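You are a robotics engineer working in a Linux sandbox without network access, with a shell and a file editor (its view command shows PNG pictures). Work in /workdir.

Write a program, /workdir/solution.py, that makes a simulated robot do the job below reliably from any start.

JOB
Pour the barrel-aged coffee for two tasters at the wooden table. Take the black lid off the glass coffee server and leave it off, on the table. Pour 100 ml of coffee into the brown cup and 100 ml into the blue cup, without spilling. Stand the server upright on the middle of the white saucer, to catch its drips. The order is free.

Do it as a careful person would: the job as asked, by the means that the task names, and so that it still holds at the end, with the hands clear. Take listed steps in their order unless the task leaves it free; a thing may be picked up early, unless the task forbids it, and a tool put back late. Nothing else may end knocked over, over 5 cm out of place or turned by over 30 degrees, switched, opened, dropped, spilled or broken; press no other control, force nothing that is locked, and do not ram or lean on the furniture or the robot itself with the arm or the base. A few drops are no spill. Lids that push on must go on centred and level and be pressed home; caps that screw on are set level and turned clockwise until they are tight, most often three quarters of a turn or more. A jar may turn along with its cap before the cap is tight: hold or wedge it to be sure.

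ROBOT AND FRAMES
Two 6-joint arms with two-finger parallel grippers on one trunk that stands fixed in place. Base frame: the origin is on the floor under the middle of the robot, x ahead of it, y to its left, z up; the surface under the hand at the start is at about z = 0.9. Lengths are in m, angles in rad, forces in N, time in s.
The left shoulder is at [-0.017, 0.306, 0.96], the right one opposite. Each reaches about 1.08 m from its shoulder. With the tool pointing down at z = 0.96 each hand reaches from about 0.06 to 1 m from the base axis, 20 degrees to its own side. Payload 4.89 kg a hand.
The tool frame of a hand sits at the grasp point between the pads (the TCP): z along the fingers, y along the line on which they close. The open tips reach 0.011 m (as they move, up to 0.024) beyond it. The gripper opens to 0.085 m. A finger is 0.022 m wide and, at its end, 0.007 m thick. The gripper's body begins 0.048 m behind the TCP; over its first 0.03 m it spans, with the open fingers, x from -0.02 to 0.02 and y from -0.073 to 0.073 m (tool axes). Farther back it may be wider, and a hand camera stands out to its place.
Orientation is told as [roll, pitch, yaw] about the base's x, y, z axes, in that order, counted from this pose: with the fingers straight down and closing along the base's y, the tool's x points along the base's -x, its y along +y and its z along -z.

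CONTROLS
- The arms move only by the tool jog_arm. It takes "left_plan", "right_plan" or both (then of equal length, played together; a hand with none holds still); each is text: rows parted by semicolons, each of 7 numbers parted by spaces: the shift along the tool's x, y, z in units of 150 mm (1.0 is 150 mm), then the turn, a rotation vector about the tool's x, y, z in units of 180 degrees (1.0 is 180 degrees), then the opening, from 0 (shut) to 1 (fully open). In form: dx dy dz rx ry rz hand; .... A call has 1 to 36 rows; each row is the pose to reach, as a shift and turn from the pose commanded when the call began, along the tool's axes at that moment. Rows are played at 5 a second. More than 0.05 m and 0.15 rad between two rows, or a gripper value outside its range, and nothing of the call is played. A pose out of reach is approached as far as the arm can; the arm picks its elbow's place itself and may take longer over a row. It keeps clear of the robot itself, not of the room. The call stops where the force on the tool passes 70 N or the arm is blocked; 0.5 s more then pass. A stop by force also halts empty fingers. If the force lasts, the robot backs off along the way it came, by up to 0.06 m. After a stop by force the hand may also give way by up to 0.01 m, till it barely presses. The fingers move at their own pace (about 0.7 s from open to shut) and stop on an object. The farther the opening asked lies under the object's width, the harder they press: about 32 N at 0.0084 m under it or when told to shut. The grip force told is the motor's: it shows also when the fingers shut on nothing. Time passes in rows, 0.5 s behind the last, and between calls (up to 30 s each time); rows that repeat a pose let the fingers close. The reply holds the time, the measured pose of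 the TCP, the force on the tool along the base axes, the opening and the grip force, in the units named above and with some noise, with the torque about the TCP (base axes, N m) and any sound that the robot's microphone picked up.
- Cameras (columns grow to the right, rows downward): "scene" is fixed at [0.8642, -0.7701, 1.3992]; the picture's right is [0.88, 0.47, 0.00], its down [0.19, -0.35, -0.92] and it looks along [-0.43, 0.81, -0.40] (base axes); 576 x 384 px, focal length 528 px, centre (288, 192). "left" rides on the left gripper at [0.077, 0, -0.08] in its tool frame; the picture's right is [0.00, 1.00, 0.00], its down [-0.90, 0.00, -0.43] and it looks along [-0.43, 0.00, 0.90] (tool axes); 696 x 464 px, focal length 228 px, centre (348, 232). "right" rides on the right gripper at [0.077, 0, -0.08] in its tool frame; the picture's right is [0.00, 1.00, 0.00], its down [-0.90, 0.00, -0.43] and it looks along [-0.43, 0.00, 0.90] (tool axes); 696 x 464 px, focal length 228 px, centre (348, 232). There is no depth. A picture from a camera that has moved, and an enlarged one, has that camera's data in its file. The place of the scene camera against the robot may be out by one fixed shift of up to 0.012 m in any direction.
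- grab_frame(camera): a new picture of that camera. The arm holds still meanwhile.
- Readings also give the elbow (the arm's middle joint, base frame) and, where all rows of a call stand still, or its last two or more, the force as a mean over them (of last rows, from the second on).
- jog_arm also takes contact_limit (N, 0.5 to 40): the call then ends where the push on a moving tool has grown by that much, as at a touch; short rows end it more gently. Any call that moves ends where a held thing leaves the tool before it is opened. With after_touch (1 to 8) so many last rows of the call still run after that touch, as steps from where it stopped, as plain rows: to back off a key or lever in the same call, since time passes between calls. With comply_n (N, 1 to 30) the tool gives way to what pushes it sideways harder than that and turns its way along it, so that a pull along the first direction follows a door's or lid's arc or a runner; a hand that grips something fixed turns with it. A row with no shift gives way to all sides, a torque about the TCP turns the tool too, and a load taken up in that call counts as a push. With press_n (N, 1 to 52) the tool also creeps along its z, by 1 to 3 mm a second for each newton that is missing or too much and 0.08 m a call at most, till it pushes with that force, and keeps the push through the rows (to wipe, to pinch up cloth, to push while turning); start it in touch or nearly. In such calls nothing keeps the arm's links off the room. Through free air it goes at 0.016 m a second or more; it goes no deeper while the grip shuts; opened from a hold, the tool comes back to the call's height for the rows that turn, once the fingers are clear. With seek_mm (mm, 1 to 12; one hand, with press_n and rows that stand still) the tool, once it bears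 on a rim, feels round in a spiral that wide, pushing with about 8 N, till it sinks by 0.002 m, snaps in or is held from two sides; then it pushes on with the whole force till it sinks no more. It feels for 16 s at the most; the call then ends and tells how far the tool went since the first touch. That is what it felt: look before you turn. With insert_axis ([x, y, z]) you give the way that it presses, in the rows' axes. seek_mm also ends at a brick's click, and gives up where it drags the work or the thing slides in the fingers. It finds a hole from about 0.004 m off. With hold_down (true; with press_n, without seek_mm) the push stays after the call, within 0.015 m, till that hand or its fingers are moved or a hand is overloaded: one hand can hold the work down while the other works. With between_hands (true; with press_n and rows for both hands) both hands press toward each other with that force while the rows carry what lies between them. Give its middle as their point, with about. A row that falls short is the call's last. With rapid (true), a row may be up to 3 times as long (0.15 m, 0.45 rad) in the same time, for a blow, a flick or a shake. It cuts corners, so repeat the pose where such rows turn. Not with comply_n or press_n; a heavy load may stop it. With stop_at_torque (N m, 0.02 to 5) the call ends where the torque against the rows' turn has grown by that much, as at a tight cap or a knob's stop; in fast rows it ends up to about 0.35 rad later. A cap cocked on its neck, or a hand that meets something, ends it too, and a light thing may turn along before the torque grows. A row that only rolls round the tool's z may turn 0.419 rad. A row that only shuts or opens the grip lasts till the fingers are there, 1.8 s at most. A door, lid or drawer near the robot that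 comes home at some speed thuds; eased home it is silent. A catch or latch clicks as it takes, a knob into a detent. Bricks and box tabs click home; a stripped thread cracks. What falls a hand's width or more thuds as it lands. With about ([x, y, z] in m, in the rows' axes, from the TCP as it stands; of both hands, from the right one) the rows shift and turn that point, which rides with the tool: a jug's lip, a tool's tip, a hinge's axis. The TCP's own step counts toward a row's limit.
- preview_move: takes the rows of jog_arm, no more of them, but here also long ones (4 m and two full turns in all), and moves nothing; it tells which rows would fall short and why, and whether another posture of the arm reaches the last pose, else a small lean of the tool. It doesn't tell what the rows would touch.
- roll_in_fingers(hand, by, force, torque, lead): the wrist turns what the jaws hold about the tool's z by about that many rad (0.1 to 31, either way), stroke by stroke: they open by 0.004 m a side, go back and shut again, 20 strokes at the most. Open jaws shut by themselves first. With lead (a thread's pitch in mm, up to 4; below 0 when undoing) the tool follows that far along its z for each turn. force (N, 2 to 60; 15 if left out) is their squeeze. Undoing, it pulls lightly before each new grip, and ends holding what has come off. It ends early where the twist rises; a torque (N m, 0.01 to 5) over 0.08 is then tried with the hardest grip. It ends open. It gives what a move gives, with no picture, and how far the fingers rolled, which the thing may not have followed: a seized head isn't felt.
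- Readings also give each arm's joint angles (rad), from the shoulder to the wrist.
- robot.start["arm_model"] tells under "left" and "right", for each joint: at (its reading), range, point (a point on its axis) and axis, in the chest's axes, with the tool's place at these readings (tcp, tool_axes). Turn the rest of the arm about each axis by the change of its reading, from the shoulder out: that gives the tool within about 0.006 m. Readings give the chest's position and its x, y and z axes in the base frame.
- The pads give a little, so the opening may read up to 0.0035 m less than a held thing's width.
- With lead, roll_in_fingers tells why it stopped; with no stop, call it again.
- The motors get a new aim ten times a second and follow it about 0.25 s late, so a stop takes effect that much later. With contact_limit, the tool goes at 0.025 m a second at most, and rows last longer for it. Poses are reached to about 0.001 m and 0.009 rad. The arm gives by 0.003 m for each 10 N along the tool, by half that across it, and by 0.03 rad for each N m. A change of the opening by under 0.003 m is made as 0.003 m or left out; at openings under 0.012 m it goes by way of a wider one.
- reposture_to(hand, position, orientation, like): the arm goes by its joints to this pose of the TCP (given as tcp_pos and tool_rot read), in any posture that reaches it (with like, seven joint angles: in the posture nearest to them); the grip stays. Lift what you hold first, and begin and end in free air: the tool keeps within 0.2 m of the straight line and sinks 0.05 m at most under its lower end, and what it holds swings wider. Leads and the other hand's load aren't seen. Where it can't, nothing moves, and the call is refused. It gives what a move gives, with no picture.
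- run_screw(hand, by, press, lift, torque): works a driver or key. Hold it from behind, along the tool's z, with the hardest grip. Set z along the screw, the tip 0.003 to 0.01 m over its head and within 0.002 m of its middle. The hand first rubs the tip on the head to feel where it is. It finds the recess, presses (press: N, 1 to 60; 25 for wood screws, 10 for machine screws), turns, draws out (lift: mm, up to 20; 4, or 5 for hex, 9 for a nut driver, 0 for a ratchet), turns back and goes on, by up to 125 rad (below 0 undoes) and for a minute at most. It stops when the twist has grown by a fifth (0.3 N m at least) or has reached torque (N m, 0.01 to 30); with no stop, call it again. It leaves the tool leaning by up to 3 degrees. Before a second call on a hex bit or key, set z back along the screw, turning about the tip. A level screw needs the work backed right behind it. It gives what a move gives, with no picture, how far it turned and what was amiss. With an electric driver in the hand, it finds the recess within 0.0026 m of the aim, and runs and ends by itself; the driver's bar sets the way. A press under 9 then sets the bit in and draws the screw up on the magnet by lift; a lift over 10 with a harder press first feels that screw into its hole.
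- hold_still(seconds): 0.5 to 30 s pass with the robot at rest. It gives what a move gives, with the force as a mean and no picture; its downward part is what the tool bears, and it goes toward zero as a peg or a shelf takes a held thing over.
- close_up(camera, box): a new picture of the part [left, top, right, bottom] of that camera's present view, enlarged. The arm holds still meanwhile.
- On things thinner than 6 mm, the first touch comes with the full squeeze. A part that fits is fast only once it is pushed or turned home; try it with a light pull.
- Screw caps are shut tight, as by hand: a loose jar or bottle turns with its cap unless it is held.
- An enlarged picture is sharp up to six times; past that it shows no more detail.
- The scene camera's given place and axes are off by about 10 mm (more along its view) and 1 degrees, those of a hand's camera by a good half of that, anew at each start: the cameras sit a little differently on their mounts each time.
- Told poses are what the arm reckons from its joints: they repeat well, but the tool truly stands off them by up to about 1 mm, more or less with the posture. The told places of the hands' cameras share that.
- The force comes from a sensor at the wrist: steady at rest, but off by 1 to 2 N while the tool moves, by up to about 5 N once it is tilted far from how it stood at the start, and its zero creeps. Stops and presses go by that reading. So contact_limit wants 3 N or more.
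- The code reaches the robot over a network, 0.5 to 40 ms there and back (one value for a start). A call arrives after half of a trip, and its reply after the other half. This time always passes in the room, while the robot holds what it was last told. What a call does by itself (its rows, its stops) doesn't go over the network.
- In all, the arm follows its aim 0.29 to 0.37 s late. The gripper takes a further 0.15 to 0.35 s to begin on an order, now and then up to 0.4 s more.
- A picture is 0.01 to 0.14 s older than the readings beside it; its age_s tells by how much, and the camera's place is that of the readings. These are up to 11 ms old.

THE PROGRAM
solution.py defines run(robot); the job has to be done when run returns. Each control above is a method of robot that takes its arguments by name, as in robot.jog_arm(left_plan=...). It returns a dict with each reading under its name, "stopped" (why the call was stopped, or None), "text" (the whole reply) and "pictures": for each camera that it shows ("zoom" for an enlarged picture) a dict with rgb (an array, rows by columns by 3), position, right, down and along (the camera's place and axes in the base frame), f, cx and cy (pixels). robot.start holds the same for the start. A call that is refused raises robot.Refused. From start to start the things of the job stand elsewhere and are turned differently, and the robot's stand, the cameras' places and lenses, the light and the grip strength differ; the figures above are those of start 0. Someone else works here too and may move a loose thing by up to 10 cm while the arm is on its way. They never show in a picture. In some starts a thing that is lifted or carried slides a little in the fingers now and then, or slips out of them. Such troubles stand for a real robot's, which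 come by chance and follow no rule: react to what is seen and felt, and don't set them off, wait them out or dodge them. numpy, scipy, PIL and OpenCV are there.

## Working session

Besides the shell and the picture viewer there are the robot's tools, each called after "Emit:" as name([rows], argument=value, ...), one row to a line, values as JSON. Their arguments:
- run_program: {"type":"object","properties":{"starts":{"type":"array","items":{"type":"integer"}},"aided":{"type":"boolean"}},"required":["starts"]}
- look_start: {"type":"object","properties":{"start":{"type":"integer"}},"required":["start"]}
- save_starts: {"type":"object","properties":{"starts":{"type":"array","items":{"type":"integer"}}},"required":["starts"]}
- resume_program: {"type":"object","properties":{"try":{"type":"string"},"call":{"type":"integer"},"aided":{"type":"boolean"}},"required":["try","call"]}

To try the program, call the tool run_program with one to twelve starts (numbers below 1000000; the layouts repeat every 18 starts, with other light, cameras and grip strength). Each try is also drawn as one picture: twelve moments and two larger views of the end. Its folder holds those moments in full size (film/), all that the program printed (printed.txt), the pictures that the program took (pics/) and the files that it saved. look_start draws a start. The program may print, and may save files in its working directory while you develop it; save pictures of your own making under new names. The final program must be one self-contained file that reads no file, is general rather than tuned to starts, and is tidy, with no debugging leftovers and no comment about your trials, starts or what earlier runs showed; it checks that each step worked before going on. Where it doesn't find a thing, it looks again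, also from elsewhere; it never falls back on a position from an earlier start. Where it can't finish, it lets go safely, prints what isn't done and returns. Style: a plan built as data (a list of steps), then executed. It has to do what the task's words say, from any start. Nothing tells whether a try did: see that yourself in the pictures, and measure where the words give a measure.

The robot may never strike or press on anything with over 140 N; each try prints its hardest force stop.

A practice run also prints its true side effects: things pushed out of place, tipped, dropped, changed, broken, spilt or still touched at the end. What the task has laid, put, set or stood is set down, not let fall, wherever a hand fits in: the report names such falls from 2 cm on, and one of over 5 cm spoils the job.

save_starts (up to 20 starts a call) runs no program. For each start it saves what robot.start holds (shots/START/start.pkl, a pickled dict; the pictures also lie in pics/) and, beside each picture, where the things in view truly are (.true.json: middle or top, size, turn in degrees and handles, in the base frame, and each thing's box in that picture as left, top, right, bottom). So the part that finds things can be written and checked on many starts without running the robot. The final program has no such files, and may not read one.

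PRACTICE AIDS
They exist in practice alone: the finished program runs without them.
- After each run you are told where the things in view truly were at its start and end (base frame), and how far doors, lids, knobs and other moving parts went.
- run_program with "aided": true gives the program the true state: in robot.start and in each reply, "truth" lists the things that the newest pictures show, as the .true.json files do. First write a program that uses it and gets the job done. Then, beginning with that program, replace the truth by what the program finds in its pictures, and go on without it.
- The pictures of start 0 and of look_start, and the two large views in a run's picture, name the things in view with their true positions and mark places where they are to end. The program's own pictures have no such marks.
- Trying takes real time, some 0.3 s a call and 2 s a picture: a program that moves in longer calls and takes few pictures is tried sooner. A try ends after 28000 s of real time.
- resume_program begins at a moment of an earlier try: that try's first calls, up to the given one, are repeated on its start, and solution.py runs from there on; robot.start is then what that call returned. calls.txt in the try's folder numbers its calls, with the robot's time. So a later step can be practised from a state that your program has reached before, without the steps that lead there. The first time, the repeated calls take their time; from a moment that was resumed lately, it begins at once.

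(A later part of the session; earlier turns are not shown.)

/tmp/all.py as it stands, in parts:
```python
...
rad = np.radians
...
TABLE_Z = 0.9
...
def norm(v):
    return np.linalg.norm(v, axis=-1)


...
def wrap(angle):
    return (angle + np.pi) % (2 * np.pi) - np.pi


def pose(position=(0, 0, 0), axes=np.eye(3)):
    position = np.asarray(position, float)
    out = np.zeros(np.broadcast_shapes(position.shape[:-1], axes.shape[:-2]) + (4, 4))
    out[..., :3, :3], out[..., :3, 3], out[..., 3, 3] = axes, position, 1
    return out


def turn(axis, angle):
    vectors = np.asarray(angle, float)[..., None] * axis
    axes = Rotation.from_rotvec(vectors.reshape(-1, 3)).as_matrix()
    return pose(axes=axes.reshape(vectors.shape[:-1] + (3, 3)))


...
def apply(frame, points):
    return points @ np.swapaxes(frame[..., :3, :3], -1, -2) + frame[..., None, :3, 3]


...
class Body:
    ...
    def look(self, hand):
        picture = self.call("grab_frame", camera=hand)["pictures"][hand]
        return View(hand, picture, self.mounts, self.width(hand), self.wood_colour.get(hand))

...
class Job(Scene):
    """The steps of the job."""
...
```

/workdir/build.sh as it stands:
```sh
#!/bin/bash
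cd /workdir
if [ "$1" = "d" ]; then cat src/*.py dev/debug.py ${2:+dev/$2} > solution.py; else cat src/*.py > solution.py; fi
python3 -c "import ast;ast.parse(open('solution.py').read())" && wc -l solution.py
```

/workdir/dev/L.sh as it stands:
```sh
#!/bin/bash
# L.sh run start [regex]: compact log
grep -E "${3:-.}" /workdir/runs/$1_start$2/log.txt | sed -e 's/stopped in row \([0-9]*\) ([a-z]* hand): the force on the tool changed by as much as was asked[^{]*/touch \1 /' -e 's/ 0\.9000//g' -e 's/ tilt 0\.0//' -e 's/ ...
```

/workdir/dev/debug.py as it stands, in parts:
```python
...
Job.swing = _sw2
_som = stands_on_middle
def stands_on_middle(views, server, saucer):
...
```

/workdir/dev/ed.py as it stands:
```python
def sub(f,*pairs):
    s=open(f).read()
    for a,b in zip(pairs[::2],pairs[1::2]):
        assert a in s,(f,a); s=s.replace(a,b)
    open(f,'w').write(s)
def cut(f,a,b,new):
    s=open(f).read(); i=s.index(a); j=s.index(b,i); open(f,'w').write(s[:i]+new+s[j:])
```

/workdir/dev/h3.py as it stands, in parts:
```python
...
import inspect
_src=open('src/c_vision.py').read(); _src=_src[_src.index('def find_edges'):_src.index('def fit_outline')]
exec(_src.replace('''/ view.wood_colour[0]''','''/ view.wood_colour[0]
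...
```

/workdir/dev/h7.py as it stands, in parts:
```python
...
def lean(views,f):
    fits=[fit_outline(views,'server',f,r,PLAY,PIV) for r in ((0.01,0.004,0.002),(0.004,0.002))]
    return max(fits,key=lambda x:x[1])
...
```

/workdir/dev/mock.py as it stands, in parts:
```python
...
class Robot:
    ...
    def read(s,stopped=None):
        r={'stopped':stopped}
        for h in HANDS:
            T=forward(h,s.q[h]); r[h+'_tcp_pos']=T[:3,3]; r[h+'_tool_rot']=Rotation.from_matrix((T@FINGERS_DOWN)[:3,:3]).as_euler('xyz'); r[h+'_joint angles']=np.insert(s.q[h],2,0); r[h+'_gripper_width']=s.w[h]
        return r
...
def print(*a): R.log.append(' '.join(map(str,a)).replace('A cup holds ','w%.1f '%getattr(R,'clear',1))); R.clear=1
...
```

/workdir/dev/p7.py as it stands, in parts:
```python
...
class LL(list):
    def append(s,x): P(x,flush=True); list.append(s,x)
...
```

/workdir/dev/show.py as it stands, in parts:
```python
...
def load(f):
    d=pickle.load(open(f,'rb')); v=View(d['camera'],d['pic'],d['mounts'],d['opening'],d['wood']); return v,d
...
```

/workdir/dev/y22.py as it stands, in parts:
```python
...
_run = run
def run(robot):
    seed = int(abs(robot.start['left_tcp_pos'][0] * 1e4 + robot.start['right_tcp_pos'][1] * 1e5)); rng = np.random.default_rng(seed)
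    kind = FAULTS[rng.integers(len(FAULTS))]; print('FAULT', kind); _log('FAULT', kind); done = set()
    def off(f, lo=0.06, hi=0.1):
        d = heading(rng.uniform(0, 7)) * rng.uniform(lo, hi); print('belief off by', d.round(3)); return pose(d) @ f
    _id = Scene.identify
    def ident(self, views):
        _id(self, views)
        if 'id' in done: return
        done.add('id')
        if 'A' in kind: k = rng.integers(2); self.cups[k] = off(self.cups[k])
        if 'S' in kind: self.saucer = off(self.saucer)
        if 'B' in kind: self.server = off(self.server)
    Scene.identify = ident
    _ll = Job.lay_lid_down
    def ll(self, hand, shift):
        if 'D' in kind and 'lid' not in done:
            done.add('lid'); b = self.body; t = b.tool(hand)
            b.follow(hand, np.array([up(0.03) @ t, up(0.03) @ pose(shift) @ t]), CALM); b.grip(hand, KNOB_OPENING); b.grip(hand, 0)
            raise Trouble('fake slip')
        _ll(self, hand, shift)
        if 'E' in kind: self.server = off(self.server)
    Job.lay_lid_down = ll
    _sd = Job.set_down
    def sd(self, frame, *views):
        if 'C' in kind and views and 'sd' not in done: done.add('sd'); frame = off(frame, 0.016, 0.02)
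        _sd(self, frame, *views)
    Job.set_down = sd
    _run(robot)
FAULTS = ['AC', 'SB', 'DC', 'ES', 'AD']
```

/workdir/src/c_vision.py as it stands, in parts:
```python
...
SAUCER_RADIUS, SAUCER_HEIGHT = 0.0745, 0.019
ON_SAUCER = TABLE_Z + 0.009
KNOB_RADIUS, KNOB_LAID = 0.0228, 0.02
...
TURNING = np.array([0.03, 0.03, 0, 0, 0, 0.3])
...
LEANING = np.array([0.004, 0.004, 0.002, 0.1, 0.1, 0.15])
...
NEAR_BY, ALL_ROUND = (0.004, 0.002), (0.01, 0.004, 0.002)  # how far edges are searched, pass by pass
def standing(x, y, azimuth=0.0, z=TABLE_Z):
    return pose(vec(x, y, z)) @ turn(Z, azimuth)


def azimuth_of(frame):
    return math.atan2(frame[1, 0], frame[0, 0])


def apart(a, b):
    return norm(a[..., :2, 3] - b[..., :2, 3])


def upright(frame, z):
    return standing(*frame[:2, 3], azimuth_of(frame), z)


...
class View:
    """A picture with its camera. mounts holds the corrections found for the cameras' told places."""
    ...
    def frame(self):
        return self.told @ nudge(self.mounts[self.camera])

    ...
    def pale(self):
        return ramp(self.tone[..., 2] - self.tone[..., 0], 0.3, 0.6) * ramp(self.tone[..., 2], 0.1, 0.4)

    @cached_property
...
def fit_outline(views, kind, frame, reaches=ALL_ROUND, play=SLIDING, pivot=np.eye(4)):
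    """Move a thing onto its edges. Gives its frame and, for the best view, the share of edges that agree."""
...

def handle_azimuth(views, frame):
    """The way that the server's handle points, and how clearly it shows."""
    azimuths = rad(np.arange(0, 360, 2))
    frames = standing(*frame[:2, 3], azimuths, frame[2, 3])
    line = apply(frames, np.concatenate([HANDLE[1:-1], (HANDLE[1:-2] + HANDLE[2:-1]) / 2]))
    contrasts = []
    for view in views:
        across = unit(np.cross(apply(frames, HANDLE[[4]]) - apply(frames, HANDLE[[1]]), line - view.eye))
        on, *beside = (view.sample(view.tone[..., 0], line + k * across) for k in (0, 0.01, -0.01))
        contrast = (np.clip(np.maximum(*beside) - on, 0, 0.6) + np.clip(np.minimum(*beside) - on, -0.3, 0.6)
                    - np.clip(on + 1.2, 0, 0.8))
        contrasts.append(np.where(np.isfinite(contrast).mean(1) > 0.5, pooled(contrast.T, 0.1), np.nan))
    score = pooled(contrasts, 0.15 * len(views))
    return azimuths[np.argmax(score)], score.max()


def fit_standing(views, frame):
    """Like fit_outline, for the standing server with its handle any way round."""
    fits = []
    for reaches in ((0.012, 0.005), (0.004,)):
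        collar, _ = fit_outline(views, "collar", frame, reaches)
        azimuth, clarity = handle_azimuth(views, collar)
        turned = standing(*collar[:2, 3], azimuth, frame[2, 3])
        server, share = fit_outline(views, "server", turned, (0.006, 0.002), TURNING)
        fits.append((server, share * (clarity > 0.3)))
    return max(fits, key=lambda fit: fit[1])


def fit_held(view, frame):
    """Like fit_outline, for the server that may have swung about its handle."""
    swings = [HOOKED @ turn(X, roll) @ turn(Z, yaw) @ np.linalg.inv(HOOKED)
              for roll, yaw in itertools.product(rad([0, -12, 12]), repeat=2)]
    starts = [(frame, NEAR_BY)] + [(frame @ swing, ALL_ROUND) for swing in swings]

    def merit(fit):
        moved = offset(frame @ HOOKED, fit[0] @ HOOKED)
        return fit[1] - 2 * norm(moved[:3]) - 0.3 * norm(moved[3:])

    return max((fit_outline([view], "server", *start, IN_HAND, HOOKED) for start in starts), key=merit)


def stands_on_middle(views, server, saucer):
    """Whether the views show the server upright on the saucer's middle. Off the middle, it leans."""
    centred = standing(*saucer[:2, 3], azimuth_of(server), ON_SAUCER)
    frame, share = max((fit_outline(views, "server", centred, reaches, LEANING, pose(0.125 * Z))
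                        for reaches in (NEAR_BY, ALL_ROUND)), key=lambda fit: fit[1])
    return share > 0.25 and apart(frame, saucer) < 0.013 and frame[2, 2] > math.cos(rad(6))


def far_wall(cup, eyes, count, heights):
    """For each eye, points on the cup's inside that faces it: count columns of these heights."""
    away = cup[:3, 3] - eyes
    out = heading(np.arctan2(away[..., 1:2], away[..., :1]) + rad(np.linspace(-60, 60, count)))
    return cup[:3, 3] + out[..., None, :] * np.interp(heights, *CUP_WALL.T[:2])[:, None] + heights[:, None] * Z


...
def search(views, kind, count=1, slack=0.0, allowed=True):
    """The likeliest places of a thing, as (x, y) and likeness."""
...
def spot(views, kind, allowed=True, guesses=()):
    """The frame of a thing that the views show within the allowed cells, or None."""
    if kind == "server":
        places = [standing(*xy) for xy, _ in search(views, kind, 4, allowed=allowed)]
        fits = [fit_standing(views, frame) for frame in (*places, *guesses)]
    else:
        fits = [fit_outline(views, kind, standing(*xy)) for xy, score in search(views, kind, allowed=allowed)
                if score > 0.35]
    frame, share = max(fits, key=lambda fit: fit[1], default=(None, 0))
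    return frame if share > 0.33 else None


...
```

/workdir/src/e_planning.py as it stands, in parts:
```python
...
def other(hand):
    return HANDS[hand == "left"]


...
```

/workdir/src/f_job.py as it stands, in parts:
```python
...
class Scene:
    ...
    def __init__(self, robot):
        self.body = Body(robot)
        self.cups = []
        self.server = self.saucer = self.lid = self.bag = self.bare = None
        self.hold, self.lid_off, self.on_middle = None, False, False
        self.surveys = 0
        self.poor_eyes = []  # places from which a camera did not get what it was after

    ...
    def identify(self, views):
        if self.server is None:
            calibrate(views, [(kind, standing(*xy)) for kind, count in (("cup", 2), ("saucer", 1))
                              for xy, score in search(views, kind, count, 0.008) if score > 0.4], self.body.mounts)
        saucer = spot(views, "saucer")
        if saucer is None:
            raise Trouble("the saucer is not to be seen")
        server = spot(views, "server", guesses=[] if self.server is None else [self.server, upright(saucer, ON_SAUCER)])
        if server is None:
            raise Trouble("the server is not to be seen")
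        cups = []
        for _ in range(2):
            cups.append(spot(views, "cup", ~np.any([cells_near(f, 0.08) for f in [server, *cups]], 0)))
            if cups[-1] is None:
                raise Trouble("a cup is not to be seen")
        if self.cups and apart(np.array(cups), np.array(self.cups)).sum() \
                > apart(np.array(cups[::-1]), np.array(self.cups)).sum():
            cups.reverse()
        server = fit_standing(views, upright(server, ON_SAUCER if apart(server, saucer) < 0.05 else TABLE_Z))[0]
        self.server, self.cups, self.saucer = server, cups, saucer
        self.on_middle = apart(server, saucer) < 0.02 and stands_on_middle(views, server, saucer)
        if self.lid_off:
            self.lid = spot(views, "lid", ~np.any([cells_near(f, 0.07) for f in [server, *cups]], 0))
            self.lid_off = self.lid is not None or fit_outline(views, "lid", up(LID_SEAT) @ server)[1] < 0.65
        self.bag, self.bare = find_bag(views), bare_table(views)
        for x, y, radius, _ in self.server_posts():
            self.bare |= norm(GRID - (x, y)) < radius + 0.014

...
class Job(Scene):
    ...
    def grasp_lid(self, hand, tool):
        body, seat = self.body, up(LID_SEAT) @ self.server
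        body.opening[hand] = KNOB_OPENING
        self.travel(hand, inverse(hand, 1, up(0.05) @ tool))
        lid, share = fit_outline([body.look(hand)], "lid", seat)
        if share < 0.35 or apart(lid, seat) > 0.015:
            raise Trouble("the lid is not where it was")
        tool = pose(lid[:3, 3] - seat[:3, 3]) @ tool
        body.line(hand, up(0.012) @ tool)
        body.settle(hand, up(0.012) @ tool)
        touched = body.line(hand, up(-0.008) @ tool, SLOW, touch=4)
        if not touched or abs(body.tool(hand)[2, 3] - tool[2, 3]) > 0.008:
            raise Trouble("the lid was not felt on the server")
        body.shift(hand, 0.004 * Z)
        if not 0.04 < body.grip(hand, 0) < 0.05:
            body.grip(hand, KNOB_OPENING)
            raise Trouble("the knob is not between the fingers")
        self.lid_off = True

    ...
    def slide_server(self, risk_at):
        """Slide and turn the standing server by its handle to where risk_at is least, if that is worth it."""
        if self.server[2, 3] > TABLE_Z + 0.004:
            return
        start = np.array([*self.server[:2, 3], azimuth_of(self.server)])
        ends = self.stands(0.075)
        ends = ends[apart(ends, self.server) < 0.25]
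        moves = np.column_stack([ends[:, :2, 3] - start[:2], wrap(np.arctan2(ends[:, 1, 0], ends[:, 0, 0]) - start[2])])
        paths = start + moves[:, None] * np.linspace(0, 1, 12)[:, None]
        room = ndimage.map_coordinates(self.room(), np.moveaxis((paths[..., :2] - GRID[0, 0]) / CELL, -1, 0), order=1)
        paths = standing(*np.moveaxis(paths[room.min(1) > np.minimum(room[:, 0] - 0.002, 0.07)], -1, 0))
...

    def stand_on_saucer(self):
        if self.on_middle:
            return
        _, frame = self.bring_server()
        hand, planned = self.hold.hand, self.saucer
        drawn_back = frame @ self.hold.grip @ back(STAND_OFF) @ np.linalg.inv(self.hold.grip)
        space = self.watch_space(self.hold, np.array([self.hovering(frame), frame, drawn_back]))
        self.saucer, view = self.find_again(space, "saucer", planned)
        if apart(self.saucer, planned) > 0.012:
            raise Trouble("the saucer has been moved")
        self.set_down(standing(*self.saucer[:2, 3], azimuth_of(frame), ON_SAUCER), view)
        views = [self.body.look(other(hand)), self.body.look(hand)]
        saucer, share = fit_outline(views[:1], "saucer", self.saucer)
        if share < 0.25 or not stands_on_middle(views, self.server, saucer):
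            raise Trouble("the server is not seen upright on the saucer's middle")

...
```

```bash
cd /workdir; export OMP_NUM_THREADS=1 OPENBLAS_NUM_THREADS=1; cat > /tmp/e3.py <<'E'
import sys; sys.path.insert(0,'dev')
from ed import sub, cut
V='src/c_vision.py'; F='src/f_job.py'
sub(V,'''    """The way that the server's handle points, and how clearly it shows."""
    azimuths = rad(np.arange(0, 360, 2))
    frames = standing(*frame[:2, 3], azimuths, frame[2, 3])
''','''    """The server's frame turned to where its handle shows best, and how clearly it shows there."""
    frames = frame @ turn(Z, rad(np.arange(0, 360, 2)))
''','def handle_azimuth(','def find_handle(','    return azimuths[np.argmax(score)], score.max()','    return frames[np.argmax(score)], score.max()')
cut(V,'def fit_standing(','def fit_held(','''def on_table(frame):
    return frame[2, 3] < TABLE_Z + 0.004


def fit_standing(views, frame):
    """Like fit_outline, for the standing server with its handle any way round. On the saucer it may lean."""
    fits = []
    for reaches in ((0.012, 0.005), (0.004,)):
        turned, clarity = find_handle(views, fit_outline(views, "collar", frame, reaches)[0])
        server, share = fit_outline(views, "server", turned, (0.006, 0.002), TURNING)
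        fits.append((server, share * (clarity > 0.3)))
    if not on_table(frame):
        fits = [fit_outline(views, "server", start, reaches, LEANING, pose(0.125 * Z))
                for start in (frame, *(server for server, _ in fits)) for reaches in (NEAR_BY, ALL_ROUND)]
    return max(fits, key=lambda fit: fit[1])


''')
cut(V,'def stands_on_middle(','def far_wall(','')
cut(V,'    if kind == "server":\n        places','    frame, share = max(fits','''    places = search(views, kind, 4 if kind == "server" else 1, allowed=allowed)
    starts = [*guesses, *(standing(*xy) for xy, score in places if score > 0.2 or kind == "server")]
    fits = [fit_standing(views, start) if kind == "server" else fit_outline(views, kind, start) for start in starts]
''')
sub(V,'"""The frame of a thing that the views show within the allowed cells, or None."""','"""The frame of a thing that the views show within the allowed cells or near a guess, or None."""',
 'ON_SAUCER = TABLE_Z + 0.009','ON_SAUCER = TABLE_Z + 0.01')
sub(F,'self.hold, self.lid_off, self.on_middle = None, False, False','self.hold, self.lid_off = None, False',
'        self.on_middle = apart(server, saucer) < 0.02 and stands_on_middle(views, server, saucer)\n','',
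'saucer = spot(views, "saucer")','saucer = spot(views, "saucer", guesses=[] if self.saucer is None else [self.saucer])',
'''        server = fit_standing(views, upright(server, ON_SAUCER if apart(server, saucer) < 0.05 else TABLE_Z))[0]
''','''        if on_table(server) != (apart(server, saucer) > 0.05):
            server = fit_standing(views, upright(server, ON_SAUCER if on_table(server) else TABLE_Z))[0]
''',
'if self.server[2, 3] > TABLE_Z + 0.004:','if not on_table(self.server):',
'if share < 0.35 or apart(lid, seat) > 0.015:','if share < 0.25 + 25 * apart(lid, seat):',
'''    def stand_on_saucer(self):
        if self.on_middle:
''','''    def on_middle(self):
        """Whether the server stands upright on the saucer's middle."""
        return self.hold is None and apart(self.server, self.saucer) < 0.013 and self.server[2, 2] > math.cos(rad(6))

    def stand_on_saucer(self):
        if self.on_middle():
''',
'''        views = [self.body.look(other(hand)), self.body.look(hand)]
        saucer, share = fit_outline(views[:1], "saucer", self.saucer)
        if share < 0.25 or not stands_on_middle(views, self.server, saucer):
''','''        self.saucer, share = fit_outline([self.body.look(other(hand))], "saucer", self.saucer)
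        if share < 0.25 or not self.on_middle():
''')
cut('dev/debug.py','_som = stands_on_middle',"    return r\n",'#')
E
python3 /tmp/e3.py; python3 - <<'E'
s=open('/workdir/dev/debug.py').read(); i=s.rindex('#    return r'); open('/workdir/dev/debug.py','w').write(s[:i])
E
tail -5 dev/debug.py; cat > dev/h12.py <<'E'
exec(open('dev/h1.py').read().split("if __name__=='__main__':\n    D=")[0])
def e(fr,t):
    c=apply(fr,np.array([[0.0113,0,0.06]]))[0]-t['centre']
    return 'xy %.1f z %.1f az %.1f tilt %.1f/T%d'%(norm(c[:2])*1000,c[2]*1000,np.degrees(wrap(azimuth_of(fr)-rad(t['yaw'])-np.pi)),np.degrees(np.arccos(min(1,fr[2,2]))),t['tilt'])
for run in sorted(glob.glob('runs/04[124]_start*')):
    for f in sorted(glob.glob(run+'/v*_server.pkl')):
        v,d=load(f); t=[t for t in d['truth'] or [] if t['name']=='coffee server']
        if t and d['opening']>0.08 and d['before'][2,3]>0.905:
            fr,s=fit_standing([v],d['before'])
            if t[0]['tilt']>3 or s<0.45: print(f[5:-11],e(fr,t[0]),'%.2f'%s,flush=True)
    if '044' in run:
      for sv in sorted(glob.glob(run+'/survey*.pkl'))[1:]:
        S=pickle.load(open(sv,'rb')); V=[View(c,p,d['mounts'],op) for c,p,t_,op in S]; T={t['name']:t for c,p,t_,op in S for t in t_ or []}
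        if T['coffee server']['centre'][2]<0.965: continue
        g=standing(*np.array(T['saucer']['centre'][:2])+0.003); sa=spot(V,'saucer',guesses=[g])
        if sa is None: print(sv,'no saucer'); continue
        fr=spot(V,'server',guesses=[upright(sa,ON_SAUCER)])
        if on_table(fr): fr=fit_standing(V,upright(fr,ON_SAUCER))[0]
        print(sv[5:],'saucer %.1f'%(1000*norm(sa[:2,3]-T['saucer']['centre'][:2])),e(fr,T['coffee server']),'off %.0f'%(1000*apart(fr,sa)),flush=True)
E
time python3 dev/h12.py
```

```text
    return r
_sw = Job.swing
def _sw2(self, *v):
    r = _sw(self, *v); _log('swing %.1f' % np.degrees(r), 'lean', np.degrees(offset(np.eye(4), self.lean)[3:5]).round(1), 'total', (offset(HOOKED, np.linalg.inv(self.hook.grip @ np.linalg.inv(self.hold.grip)) @ HOOKED) * ([-1000] * 3 + [-57.3] * 3)).round(1)); return r
Job.swing = _sw2
041_start101/v280 xy 8.2 z -0.9 az 3.7 tilt 5.5/T7 0.61
041_start78/v130 xy 47.1 z 2.6 az -162.2 tilt 2.7/T0 0.12
041_start78/v218 xy 23.9 z 2.8 az 152.8 tilt 1.6/T1 0.24
041_start78/v477 xy 1.0 z 0.0 az 0.7 tilt 4.9/T5 0.82
044_start117/v285 xy 1.0 z 2.8 az 0.4 tilt 7.7/T7 0.80
044_start117/v336 xy 1.2 z 3.4 az -0.2 tilt 8.2/T7 0.55
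044_start117/v339 xy 1.2 z 3.0 az 0.2 tilt 7.7/T7 0.82
044_start117/v395 xy 1.2 z 3.3 az -0.7 tilt 9.2/T8 0.59
044_start117/v398 xy 1.4 z 2.8 az -0.1 tilt 8.6/T8 0.79
044_start117/v445 xy 1.2 z 3.2 az -0.5 tilt 8.8/T8 0.57
044_start117/v448 xy 1.1 z 3.3 az 0.1 tilt 7.8/T8 0.74
044_start117/v495 xy 1.3 z 3.4 az -1.2 tilt 8.0/T8 0.42
044_start117/survey3.pkl saucer 1.1 xy 1.0 z 2.3 az 0.6 tilt 7.4/T7 off 18
044_start117/survey4.pkl saucer 1.9 xy 5.1 z -1.2 az 3.2 tilt 11.1/T8 off 32
044_start117/survey5.pkl saucer 1.6 xy 0.9 z 2.2 az -0.2 tilt 8.0/T8 off 23
044_start117/survey6.pkl saucer 1.5 xy 1.0 z 2.4 az 0.1 tilt 8.2/T8 off 23
044_start120/v225 xy 1.8 z 3.1 az 0.1 tilt 5.2/T5 0.82
044_start120/survey2.pkl saucer 1.2 xy 1.1 z 1.4 az -0.3 tilt 4.7/T5 off 12
044_start124/v217 xy 0.5 z 0.3 az -0.6 tilt 11.0/T11 0.65
044_start124/v299 xy 1.4 z 0.7 az 0.7 tilt 10.4/T11 0.64
044_start124/survey2.pkl saucer 0.9 xy 0.7 z 0.3 az 0.0 tilt 10.4/T11 off 35
044_start124/survey3.pkl saucer 0.4 xy 0.6 z 0.3 az -0.2 tilt 10.5/T11 off 34
044_start124/survey4.pkl saucer 1.3 xy 1.4 z -0.3 az -1.9 tilt 10.3/T11 off 34
044_start124/survey5.pkl saucer 0.9 xy 0.8 z 0.1 az 0.1 tilt 10.3/T11 off 34
044_start125/v311 xy 1.6 z 0.6 az -0.9 tilt 6.9/T7 0.81
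044_start125/v356 xy 1.9 z 1.1 az -0.3 tilt 9.8/T7 0.49
044_start125/v359 xy 1.9 z 0.6 az 0.2 tilt 8.1/T7 0.67
044_start125/v412 xy 1.8 z 1.7 az -0.5 tilt 10.6/T8 0.51
044_start125/v415 xy 1.8 z 0.7 az 0.7 tilt 8.2/T8 0.70
044_start125/v484 xy 2.1 z 0.5 az 0.4 tilt 9.7/T8 0.56
044_start125/v487 xy 0.9 z 1.3 az 0.4 tilt 7.1/T8 0.70
044_start125/survey2.pkl saucer 0.5 xy 1.3 z 1.5 az -0.9 tilt 7.1/T7 off 19
044_start125/survey3.pkl saucer 1.1 xy 0.3 z 2.2 az -0.9 tilt 7.3/T8 off 19
044_start125/survey4.pkl saucer 1.4 xy 4.5 z -1.5 az -2.7 tilt 7.5/T8 off 19
044_start125/survey5.pkl saucer 0.3 xy 0.6 z 1.6 az -0.0 tilt 7.4/T8 off 20
044_start127/v240 xy 2.8 z 1.4 az -1.2 tilt 7.1/T8 0.65
044_start127/v286 xy 1.9 z 3.7 az 0.0 tilt 9.0/T8 0.65
044_start127/v289 xy 1.7 z 3.7 az -0.1 tilt 7.0/T8 0.72
044_start127/v330 xy 0.8 z 1.8 az 0.3 tilt 9.1/T8 0.51
044_start127/v333 xy 2.2 z 2.9 az 0.1 tilt 8.6/T8 0.72
044_start127/survey2.pkl saucer 1.5 xy 0.8 z 2.4 az 0.0 tilt 7.9/T8 off 22
044_start127/survey3.pkl saucer 1.3 xy 1.0 z 2.4 az 0.1 tilt 8.1/T8 off 22
real	2m23.356s
user	2m14.957s
sys	0m1.147s
```

```bash
cd /workdir; python3 - <<'E'
import sys; sys.path.insert(0,'dev')
from ed import sub,cut
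cut('dev/y22.py','    _sd = Job.set_down','    _run(robot)','''    _lo = Job.lower
    def lo(self, frame):
        if 'C' in kind and not on_table(frame) and 'sd' not in done:
            done.add('sd'); _lo(self, off(frame, 0.014, 0.022)); self.server = frame
        else: _lo(self, frame)
    Job.lower = lo
''')
sub('dev/y22.py',"FAULTS = ['AC', 'SB', 'DC', 'ES', 'AD']","FAULTS = ['AC', 'SC', 'EC', 'ASC']")
E
./build.sh d y22.py
```

```text
1723 solution.py
```

Emit:
run_program(starts=[117,119,121,124,125,127,128,129,130,131,132,133], aided=true)

```text
start 117: the program ran to its end; ended at 610 s after 359 calls; force stops 0; side effects: none; picture: runs/045_start117/film.png
truly, at the start (base frame, m): coffee server middle [0.531, -0.04, 0.96], turned -137.0 degrees; coffee cup middle [0.295, -0.042, 0.929], turned -40.0 degrees; coffee cup middle [0.571, 0.166, 0.929], turned -99.0 degrees; saucer middle [0.8, -0.018, 0.91], turned 95.0 degrees; coffee bag middle [0.422, 0.331, 0.992], turned 71.0 degrees; server lid middle [0.523, -0.048, 1.017], turned -137.0 degrees
truly, at the end (base frame, m): coffee server middle [0.794, -0.008, 0.971], turned -52.0 degrees; coffee cup middle [0.295, -0.042, 0.929], turned -40.0 degrees; coffee cup middle [0.571, 0.166, 0.929], turned -99.0 degrees; saucer middle [0.8, -0.017, 0.91], turned 94.0 degrees; coffee bag middle [0.422, 0.331, 0.992], turned 71.0 degrees
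truly, parts that move: kitchen scale tare button slides from 0 (shut) to 2 (open) mm: -0 at the start, -0 to -0 on the way, -0 at the end
FAULT SC
belief off by [0.054 0.032 0.   ]
A cup holds 99 ml.
A cup holds 100 ml.
Could not stand the server on the middle of the saucer: the saucer has been moved.
belief off by [0.012 0.015 0.   ]
Could not stand the server on the middle of the saucer: the server is not where it was.
Done.

start 119: the program ran to its end; ended at 730 s after 414 calls; force stops 0; side effects: none; picture: runs/045_start119/film.png
truly, at the start (base frame, m): coffee server middle [0.907, 0.151, 0.96], turned 152.0 degrees; coffee cup middle [1.002, -0.046, 0.929], turned -35.0 degrees; coffee cup middle [1.03, -0.216, 0.929], turned 11.0 degrees; saucer middle [0.397, 0.02, 0.91], turned 76.0 degrees; teaspoon middle [0.57, -0.23, 0.907], turned -6.0 degrees; kitchen scale tare button middle [0.474, 0.175, 0.919], slid to -0.0 (shut 0.0, open 0.002); kitchen scale middle [0.56, 0.23, 0.909], turned -90.0 degrees; coffee bag middle [0.892, -0.287, 0.992], turned -109.0 degrees
truly, at the end (base frame, m): coffee server middle [0.403, 0.026, 0.97], turned -141.0 degrees; coffee cup middle [1.002, -0.046, 0.929], turned -35.0 degrees; coffee cup middle [1.03, -0.216, 0.929], turned 11.0 degrees; saucer middle [0.397, 0.02, 0.91], turned 77.0 degrees
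truly, parts that move: kitchen scale tare button slides from 0 (shut) to 2 (open) mm: -0 at the start, -0 to -0 on the way, -0 at the end
FAULT ASC
belief off by [0.091 0.012 0.   ]
belief off by [-0.093 -0.018  0.   ]
Could not pour 100 ml into one cup: no hand reaches to where the server has to go.
A cup holds 101 ml.
A cup holds 99 ml.
belief off by [ 0.015 -0.012  0.   ]
Could not stand the server on the middle of the saucer: the server is not seen upright on the saucer's middle.
Done.

start 121: the program ran to its end; ended at 762 s after 449 calls; force stops 0; side effects: none; picture: runs/045_start121/film.png
truly, at the start (base frame, m): coffee server middle [0.571, -0.244, 0.96], turned 169.0 degrees; coffee cup middle [0.292, 0.061, 0.929], turned -154.0 degrees; coffee cup middle [0.64, 0.115, 0.929], turned 128.0 degrees; saucer middle [1.059, 0.11, 0.91], turned 64.0 degrees; server lid middle [0.56, -0.242, 1.017], turned 170.0 degrees; coffee bag middle [0.542, 0.331, 0.992], turned 71.0 degrees
truly, at the end (base frame, m): coffee server middle [1.048, 0.105, 0.971], turned 10.0 degrees; coffee cup middle [0.292, 0.061, 0.929], turned -154.0 degrees; coffee cup middle [0.64, 0.115, 0.929], turned 128.0 degrees; saucer middle [1.058, 0.106, 0.91], turned 56.0 degrees; coffee bag middle [0.542, 0.331, 0.992], turned 71.0 degrees; server lid middle [0.401, -0.242, 0.911], turned 170.0 degrees
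truly, parts that move: kitchen scale tare button slides from 0 (shut) to 2 (open) mm: -0 at the start, -0 to -0 on the way, -0 at the end
FAULT EC
belief off by [-0.061  0.009  0.   ]
Could not pour 100 ml into one cup: the server is not where it was.
A cup holds 101 ml.
A cup holds 99 ml.
belief off by [-0.014 -0.002  0.   ]
Could not stand the server on the middle of the saucer: the server is not where it was.
Done.

start 124: the program ran to its end; ended at 627 s after 345 calls; force stops 0; side effects: none; picture: runs/045_start124/film.png
truly, at the start (base frame, m): coffee server middle [0.457, -0.208, 0.96], turned -77.0 degrees; coffee cup middle [0.4, 0.188, 0.929], turned -161.0 degrees; coffee cup middle [0.657, 0.043, 0.929], turned 112.0 degrees; saucer middle [0.963, 0.058, 0.91], turned 47.0 degrees; server lid middle [0.459, -0.219, 1.017], turned -77.0 degrees; coffee bag middle [0.559, 0.331, 0.992], turned 71.0 degrees
truly, at the end (base frame, m): coffee server middle [0.957, 0.071, 0.971], turned -20.0 degrees; coffee cup middle [0.4, 0.188, 0.929], turned -161.0 degrees; coffee cup middle [0.657, 0.043, 0.929], turned 112.0 degrees; saucer middle [0.966, 0.066, 0.91], turned 61.0 degrees; coffee bag middle [0.559, 0.331, 0.992], turned 71.0 degrees
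truly, parts that move: kitchen scale tare button slides from 0 (shut) to 2 (open) mm: -0 at the start, -0 to -0 on the way, -0 at the end
FAULT AC
belief off by [0.058 0.076 0.   ]
A cup holds 99 ml.
Could not pour 100 ml into the other cup: the cup has been moved.
A cup holds 100 ml.
belief off by [-0.006  0.017  0.   ]
Could not stand the server on the middle of the saucer: the server is not where it was.
Could not stand the server on the middle of the saucer: the server is not to be seen.
Done.

start 125: the program ran to its end; ended at 739 s after 401 calls; force stops 0; side effects: none; picture: runs/045_start125/film.png
truly, at the start (base frame, m): coffee server middle [0.442, -0.155, 0.96], turned -13.0 degrees; coffee cup middle [0.279, 0.354, 0.929], turned -116.0 degrees; coffee cup middle [0.567, 0.155, 0.929], turned -154.0 degrees; saucer middle [0.965, 0.057, 0.91], turned -44.0 degrees; server lid middle [0.453, -0.158, 1.017], turned -13.0 degrees; coffee bag middle [0.508, 0.367, 0.992], turned 71.0 degrees; teaspoon middle [0.83, 0.23, 0.907], turned 174.0 degrees
truly, at the end (base frame, m): coffee server middle [0.955, 0.062, 0.971], turned -9.0 degrees; coffee cup middle [0.279, 0.354, 0.929], turned -116.0 degrees; coffee cup middle [0.567, 0.155, 0.929], turned -154.0 degrees; saucer middle [0.965, 0.06, 0.91], turned -50.0 degrees; coffee bag middle [0.508, 0.367, 0.992], turned 71.0 degrees
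truly, parts that move: kitchen scale tare button slides from 0 (shut) to 2 (open) mm: -0 at the start, -0 to -0 on the way, -0 at the end
FAULT AC
belief off by [0.01  0.083 0.   ]
solution.py:1625: RuntimeWarning: invalid value encountered in arccos
  def _desc(f): return '%.4f %.4f %.4f az %.1f tilt %.1f' % (*f[:3, 3], np.degrees(azimuth_of(f)), np.degrees(np.arccos(min(1, f[2, 2]))))
A cup holds 100 ml.
Could not pour 100 ml into the other cup: the cup has been moved.
A cup holds 99 ml.
belief off by [0.007 0.02  0.   ]
Could not stand the server on the middle of the saucer: the server is not where it was.
Done.

start 127: the program ran to its end; ended at 656 s after 368 calls; force stops 0; side effects: none; picture: runs/045_start127/film.png
truly, at the start (base frame, m): coffee server middle [0.764, 0.206, 0.96], turned 105.0 degrees; coffee cup middle [0.981, 0.033, 0.929], turned 128.0 degrees; coffee cup middle [0.695, -0.121, 0.929], turned -81.0 degrees; saucer middle [0.366, -0.048, 0.91], turned 10.0 degrees; kitchen scale tare button middle [0.474, 0.175, 0.919], slid to -0.0 (shut 0.0, open 0.002); kitchen scale middle [0.56, 0.23, 0.909], turned -90.0 degrees; teaspoon middle [0.57, -0.23, 0.907], turned -6.0 degrees; server lid middle [0.761, 0.217, 1.017], turned 105.0 degrees
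truly, at the end (base frame, m): coffee server middle [0.369, -0.061, 0.971], turned 106.0 degrees; coffee cup middle [0.981, 0.033, 0.929], turned 128.0 degrees; coffee cup middle [0.695, -0.121, 0.929], turned -81.0 degrees; saucer middle [0.366, -0.048, 0.91], turned 9.0 degrees; kitchen scale tare button middle [0.474, 0.175, 0.919], slid to -0.0 (shut 0.0, open 0.002); kitchen scale middle [0.56, 0.23, 0.909], turned -90.0 degrees
truly, parts that move: kitchen scale tare button slides from 0 (shut) to 2 (open) mm: -0 at the start, -0 to -0 on the way, -0 at the end
FAULT AC
belief off by [-0.043  0.062  0.   ]
Could not pour 100 ml into one cup: the cup has been moved.
A cup holds 101 ml.
A cup holds 99 ml.
belief off by [-0.02  -0.002  0.   ]
Could not stand the server on the middle of the saucer: the server is not where it was.
Done.

start 128: the program ran to its end; ended at 589 s after 343 calls; force stops 0; side effects: none; picture: runs/045_start128/film.png
truly, at the start (base frame, m): coffee server middle [0.507, -0.285, 0.96], turned 68.0 degrees; coffee cup middle [0.273, 0.108, 0.929], turned 83.0 degrees; coffee cup middle [0.687, 0.069, 0.929], turned -88.0 degrees; saucer middle [1.032, 0.16, 0.91], turned 122.0 degrees; server lid middle [0.511, -0.275, 1.017], turned 68.0 degrees; coffee bag middle [0.565, 0.331, 0.992], turned 71.0 degrees
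truly, at the end (base frame, m): coffee server middle [1.028, 0.158, 0.97], turned 33.0 degrees; coffee cup middle [0.273, 0.108, 0.929], turned 83.0 degrees; coffee cup middle [0.687, 0.069, 0.929], turned -88.0 degrees; saucer middle [1.032, 0.165, 0.91], turned 116.0 degrees; coffee bag middle [0.565, 0.331, 0.992], turned 71.0 degrees; server lid middle [0.351, -0.278, 0.911], turned 66.0 degrees
truly, parts that move: kitchen scale tare button slides from 0 (shut) to 2 (open) mm: -0 at the start, -0 to -0 on the way, -0 at the end
FAULT EC
belief off by [0.082 0.023 0.   ]
Could not pour 100 ml into one cup: the server is not where it was.
A cup holds 98 ml.
A cup holds 100 ml.
belief off by [ 0.017 -0.005  0.   ]
Could not stand the server on the middle of the saucer: the server is not where it was.
Done.

start 129: the program ran to its end; ended at 684 s after 380 calls; force stops 0; side effects: none; picture: runs/045_start129/film.png
truly, at the start (base frame, m): coffee server middle [0.634, 0.107, 0.96], turned -161.0 degrees; coffee cup middle [0.288, 0.05, 0.929], turned 121.0 degrees; coffee cup middle [0.345, 0.322, 0.929], turned 101.0 degrees; saucer middle [0.942, 0.055, 0.91], turned 58.0 degrees; coffee bag middle [0.508, 0.381, 0.992], turned 71.0 degrees; server lid middle [0.624, 0.103, 1.017], turned -161.0 degrees; kitchen scale middle [0.84, -0.23, 0.909], turned 90.0 degrees; teaspoon middle [0.83, 0.23, 0.907], turned 174.0 degrees
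truly, at the end (base frame, m): coffee server middle [0.934, 0.067, 0.971], turned -20.0 degrees; coffee cup middle [0.288, 0.05, 0.929], turned 121.0 degrees; coffee cup middle [0.345, 0.322, 0.929], turned 101.0 degrees; saucer middle [0.943, 0.065, 0.91], turned 76.0 degrees; coffee bag middle [0.508, 0.381, 0.992], turned 71.0 degrees
truly, parts that move: kitchen scale tare button slides from 0 (shut) to 2 (open) mm: -0 at the start, -0 to -0 on the way, -0 at the end
FAULT ASC
belief off by [0.099 0.013 0.   ]
belief off by [-0.017 -0.072  0.   ]
Could not pour 100 ml into one cup: no hand reaches to where the server has to go.
A cup holds 101 ml.
A cup holds 100 ml.
belief off by [-0.008  0.014  0.   ]
Could not stand the server on the middle of the saucer: the server is not where it was.
Done.

start 130: the program ran to its end; ended at 565 s after 322 calls; force stops 0; side effects: none; picture: runs/045_start130/film.png
truly, at the start (base frame, m): coffee server middle [0.53, -0.143, 0.96], turned 85.0 degrees; coffee cup middle [0.397, -0.08, 0.929], turned -88.0 degrees; coffee cup middle [0.431, 0.251, 0.929], turned -178.0 degrees; saucer middle [0.829, 0.116, 0.91], turned -83.0 degrees; server lid middle [0.531, -0.132, 1.017], turned 85.0 degrees; coffee bag middle [0.592, 0.381, 0.992], turned 71.0 degrees; teaspoon middle [0.83, 0.28, 0.907], turned 174.0 degrees
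truly, at the end (base frame, m): coffee server middle [0.837, 0.105, 0.971], turned 92.0 degrees; coffee cup middle [0.397, -0.08, 0.929], turned -88.0 degrees; coffee cup middle [0.431, 0.251, 0.929], turned -178.0 degrees; saucer middle [0.835, 0.115, 0.91], turned -91.0 degrees; coffee bag middle [0.592, 0.381, 0.992], turned 71.0 degrees
truly, parts that move: kitchen scale tare button slides from 0 (shut) to 2 (open) mm: -0 at the start, -0 to -0 on the way, -0 at the end
FAULT SC
belief off by [0.057 0.047 0.   ]
A cup holds 99 ml.
A cup holds 98 ml.
Could not stand the server on the middle of the saucer: the saucer has been moved.
belief off by [ 0.016 -0.014  0.   ]
Could not stand the server on the middle of the saucer: the server is not where it was.
Done.

start 131: the program ran to its end; ended at 650 s after 370 calls; force stops 0; side effects: none; picture: runs/045_start131/film.png
truly, at the start (base frame, m): coffee server middle [0.377, -0.104, 0.96], turned 27.0 degrees; coffee cup middle [0.395, 0.2, 0.929], turned -4.0 degrees; coffee cup middle [0.727, -0.035, 0.929], turned -134.0 degrees; saucer middle [1.002, 0.078, 0.91], turned -114.0 degrees; server lid middle [0.387, -0.099, 1.017], turned 27.0 degrees; coffee bag middle [0.563, 0.331, 0.992], turned 71.0 degrees; teaspoon middle [0.83, 0.23, 0.907], turned 174.0 degrees; kitchen scale middle [0.84, -0.23, 0.909], turned 90.0 degrees
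truly, at the end (base frame, m): coffee server middle [0.995, 0.062, 0.971], turned 40.0 degrees; coffee cup middle [0.395, 0.2, 0.929], turned -3.0 degrees; coffee cup middle [0.727, -0.035, 0.929], turned -134.0 degrees; saucer middle [1.004, 0.068, 0.91], turned -131.0 degrees; server lid middle [0.46, -0.242, 0.911], turned 27.0 degrees; coffee bag middle [0.563, 0.331, 0.992], turned 71.0 degrees
truly, parts that move: kitchen scale tare button slides from 0 (shut) to 2 (open) mm: -0 at the start, -0 to -0 on the way, -0 at the end
FAULT SC
belief off by [0.022 0.076 0.   ]
A cup holds 99 ml.
A cup holds 100 ml.
Could not stand the server on the middle of the saucer: the saucer has been moved.
belief off by [-0.018 -0.005  0.   ]
Could not stand the server on the middle of the saucer: the server is not where it was.
Done.

start 132: the program ran to its end; ended at 661 s after 366 calls; force stops 0; side effects: none; picture: runs/045_start132/film.png
truly, at the start (base frame, m): coffee server middle [0.509, -0.3, 0.96], turned -11.0 degrees; coffee cup middle [0.352, -0.095, 0.929], turned 146.0 degrees; coffee cup middle [0.727, 0.043, 0.929], turned -87.0 degrees; saucer middle [0.971, -0.024, 0.91], turned -124.0 degrees; server lid middle [0.52, -0.302, 1.017], turned -11.0 degrees; coffee bag middle [0.508, 0.218, 0.992], turned 71.0 degrees
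truly, at the end (base frame, m): coffee server middle [0.975, -0.012, 0.971], turned -111.0 degrees; coffee cup middle [0.352, -0.095, 0.929], turned 146.0 degrees; coffee cup middle [0.727, 0.043, 0.929], turned -87.0 degrees; saucer middle [0.971, -0.023, 0.91], turned -123.0 degrees
truly, parts that move: kitchen scale tare button slides from 0 (shut) to 2 (open) mm: -0 at the start, -0 to -0 on the way, -0 at the end
FAULT AC
belief off by [ 0.056 -0.048  0.   ]
A cup holds 99 ml.
Could not pour 100 ml into the other cup: the cup has been moved.
A cup holds 99 ml.
belief off by [-0.018 -0.001  0.   ]
Could not stand the server on the middle of the saucer: the server is not where it was.
Done.

start 133: the program ran to its end; ended at 786 s after 445 calls; force stops 0; side effects: none; picture: runs/045_start133/film.png
truly, at the start (base frame, m): coffee server middle [0.797, 0.154, 0.96], turned -128.0 degrees; coffee cup middle [1.036, -0.084, 0.929], turned 116.0 degrees; coffee cup middle [0.791, -0.21, 0.929], turned 40.0 degrees; saucer middle [0.385, -0.077, 0.91], turned -128.0 degrees; kitchen scale middle [0.56, 0.13, 0.909], turned -90.0 degrees; kitchen scale tare button middle [0.474, 0.075, 0.919], slid to -0.0 (shut 0.0, open 0.002); server lid middle [0.79, 0.145, 1.017], turned -128.0 degrees; teaspoon middle [0.57, -0.33, 0.907], turned -6.0 degrees
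truly, at the end (base frame, m): coffee server middle [0.376, -0.087, 0.971], turned 91.0 degrees; coffee cup middle [1.036, -0.084, 0.929], turned 116.0 degrees; coffee cup middle [0.791, -0.21, 0.929], turned 40.0 degrees; saucer middle [0.376, -0.076, 0.91], turned -144.0 degrees; teaspoon middle [0.57, -0.33, 0.907], turned -6.0 degrees
truly, parts that move: kitchen scale tare button slides from 0 (shut) to 2 (open) mm: -0 at the start, -0 to -0 on the way, -0 at the end
FAULT EC
belief off by [ 0.08  -0.036  0.   ]
Could not pour 100 ml into one cup: the server is not where it was.
A cup holds 99 ml.
Could not pour 100 ml into the other cup: there is no room to pour.
A cup holds 100 ml.
belief off by [-0.014  0.014  0.   ]
Could not stand the server on the middle of the saucer: the server is not where it was.
Done.
```

```bash
cd /workdir; W=190 dev/L.sh 041 85 | grep -B14 -A8 'not where' | head -60; W=190 dev/L.sh 040 63 | grep -B12 -A3 'not where' | head -30
```

```text
[234 371s] swing 6.5 lean [-2.4 -0.5] total [-1.6 0.9 1.3 -0. 0. -6. ]
[234 371s] > carry 0.8200 -0.0100 0.9900 az -100.0
[241 381s] held right 1 0.8154 -0.0113 0.9907 az -97.0 tilt 0.6 share 0.46 moved [ 2.3 -3.7 0.6] [ 0.4 -0.8 3.1] T(0.8142 -0.0118 0.9880 az -96 tilt 0)
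[241 381s] swing 3.0 lean [ 0.4 -0.8] total [-0.6 0.7 3. -0. 0. -2.9]
[241 381s] > lower 0.8200 -0.0100 az -100.0
[245 386s] STOP touch 9 {'right': ([0.8001, -0.0844, 0.9812], [1.2, 3.8, -2.4], 0.0109)}
[245 386s] > let_go ('right', -1, None)
[246 388s] grip right 0.0145 -> 0.0151 [0.7998, -0.0831, 0.9815] [1.1, 3.8, 0.0]
[249 391s] grip right 0.021 -> 0.0213 [0.7894, -0.0837, 0.9841] [1.6, 2.7, -1.0]
[252 396s] grip right 0.085 -> 0.0848 [0.7339, -0.0745, 1.0008] [1.5, 3.2, -1.0]
[253 396s] stands right 1 0.8241 -0.0102 az -103.1 share 0.58 moved [-0.5 4.1 0. ] [ 0. 0. -3.1] T(0.8205 -0.0100 az -103 tilt 0)
[257 402s] > pick_up_server
[257 402s] > reach_handle ('left', -1, '+1/p0/s18')
[263 414s] stands left 1 0.8324 -0.0057 az -124.4 share 0.15 moved [-6.2 7.1 0. ] [ 0. 0. -21.3] T(0.8205 -0.0100 az -103 tilt 0)
[263 414s] ! reach_handle: the server is not where it was
[263 414s] ! pick_up_server: the server is not where it was
[307 484s] > identify
[307 484s] stands right 10 0.8211 -0.0111 az -103.3 share 0.93 moved [-2.9 -1.1 0. ] [ -0. -0. -103.3] T(0.8205 -0.0100 az -103 tilt 0)
[307 484s] stands right 10 0.8211 -0.0111 az -103.3 share 0.93 moved [ 1.6 -2.7 0. ] [ 0. 0. -0.1] T(0.8205 -0.0100 az -103 tilt 0)
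[307 484s] stands right 10 0.8211 -0.0111 az -103.3 share 0.93 moved [-0. 0. 0.] [0. 0. 0.] T(0.8205 -0.0100 az -103 tilt 0)
[307 484s] > pick_up_server
[307 484s] > reach_handle ('left', -1, '+1/p0/s18')
[313 514s] stands left 1 0.8192 -0.0109 az -102.8 share 0.46 moved [ 0.3 -1.9 0. ] [0. 0. 0.5] T(0.8205 -0.0100 az -103 tilt 0)
[316 516s] stands left 1 0.8197 -0.0105 az -102.5 share 0.73 moved [-0.5 0.4 0. ] [0. 0. 0.3] T(0.8205 -0.0100 az -103 tilt 0)
[41 69s] fit lid 1 0.5251 -0.0482 1.0060 az 43.1 share 0.72 moved [ 1.176 -1.233 0. ] [ 0. 0. -0.] T(0.5230 -0.0480 1.0060 az 43 tilt 0)
[45 72s] STOP touch 5 {'right': ([0.5255, -0.048, 1.035], [-0.3, 0.1, 2.4], 0.0644)}
[48 76s] HEARD pop
[48 76s] grip right 0 -> 0.0456 [0.5253, -0.0476, 1.0394] [0.6, 3.0, 1.5]
[48 76s] > lay_lid_down right
[52 82s] STOP touch 7 {'right': ([0.4862, -0.206, 0.9333], [0.0, 0.5, 0.8], 0.0456)}
[53 84s] grip right 0.064 -> 0.0644 [0.4862, -0.2061, 0.9333] [-0.2, 0.3, -0.2]
[56 87s] search lid [([0.484, -0.206], 0.8)]
[56 87s] fit lid 1 0.4854 -0.2072 az 0.0 share 1.00 moved [ 1.436 -1.178 0. ] [0. 0. 0.] T(0.4840 -0.2070 az 43 tilt 0)
[56 87s] > pick_up_server
[56 87s] > reach_handle ('right', 1, '+1/p16/s6')
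[59 122s] stands right 1 0.5173 -0.0756 az 42.8 share 0.51 moved [-23.2 -15.9 0. ] [ 0. 0. -0.3] T(0.5147 -0.0757 az 43 tilt 0)
[59 122s] ! reach_handle: the server is not where it was
[59 122s] ! pick_up_server: the server is not where it was
[95 177s] > identify
[95 177s] stands right 10 0.5160 -0.0760 az 42.5 share 0.79 moved [-0. -2. 0.] [ 0. 0. 42.5] T(0.5147 -0.0757 az 43 tilt 0)
[95 177s] stands right 10 0.5160 -0.0760 az 42.5 share 0.79 moved [ 0. -0. 0.] [0. 0. 0.] T(0.5147 -0.0757 az 43 tilt 0)
```

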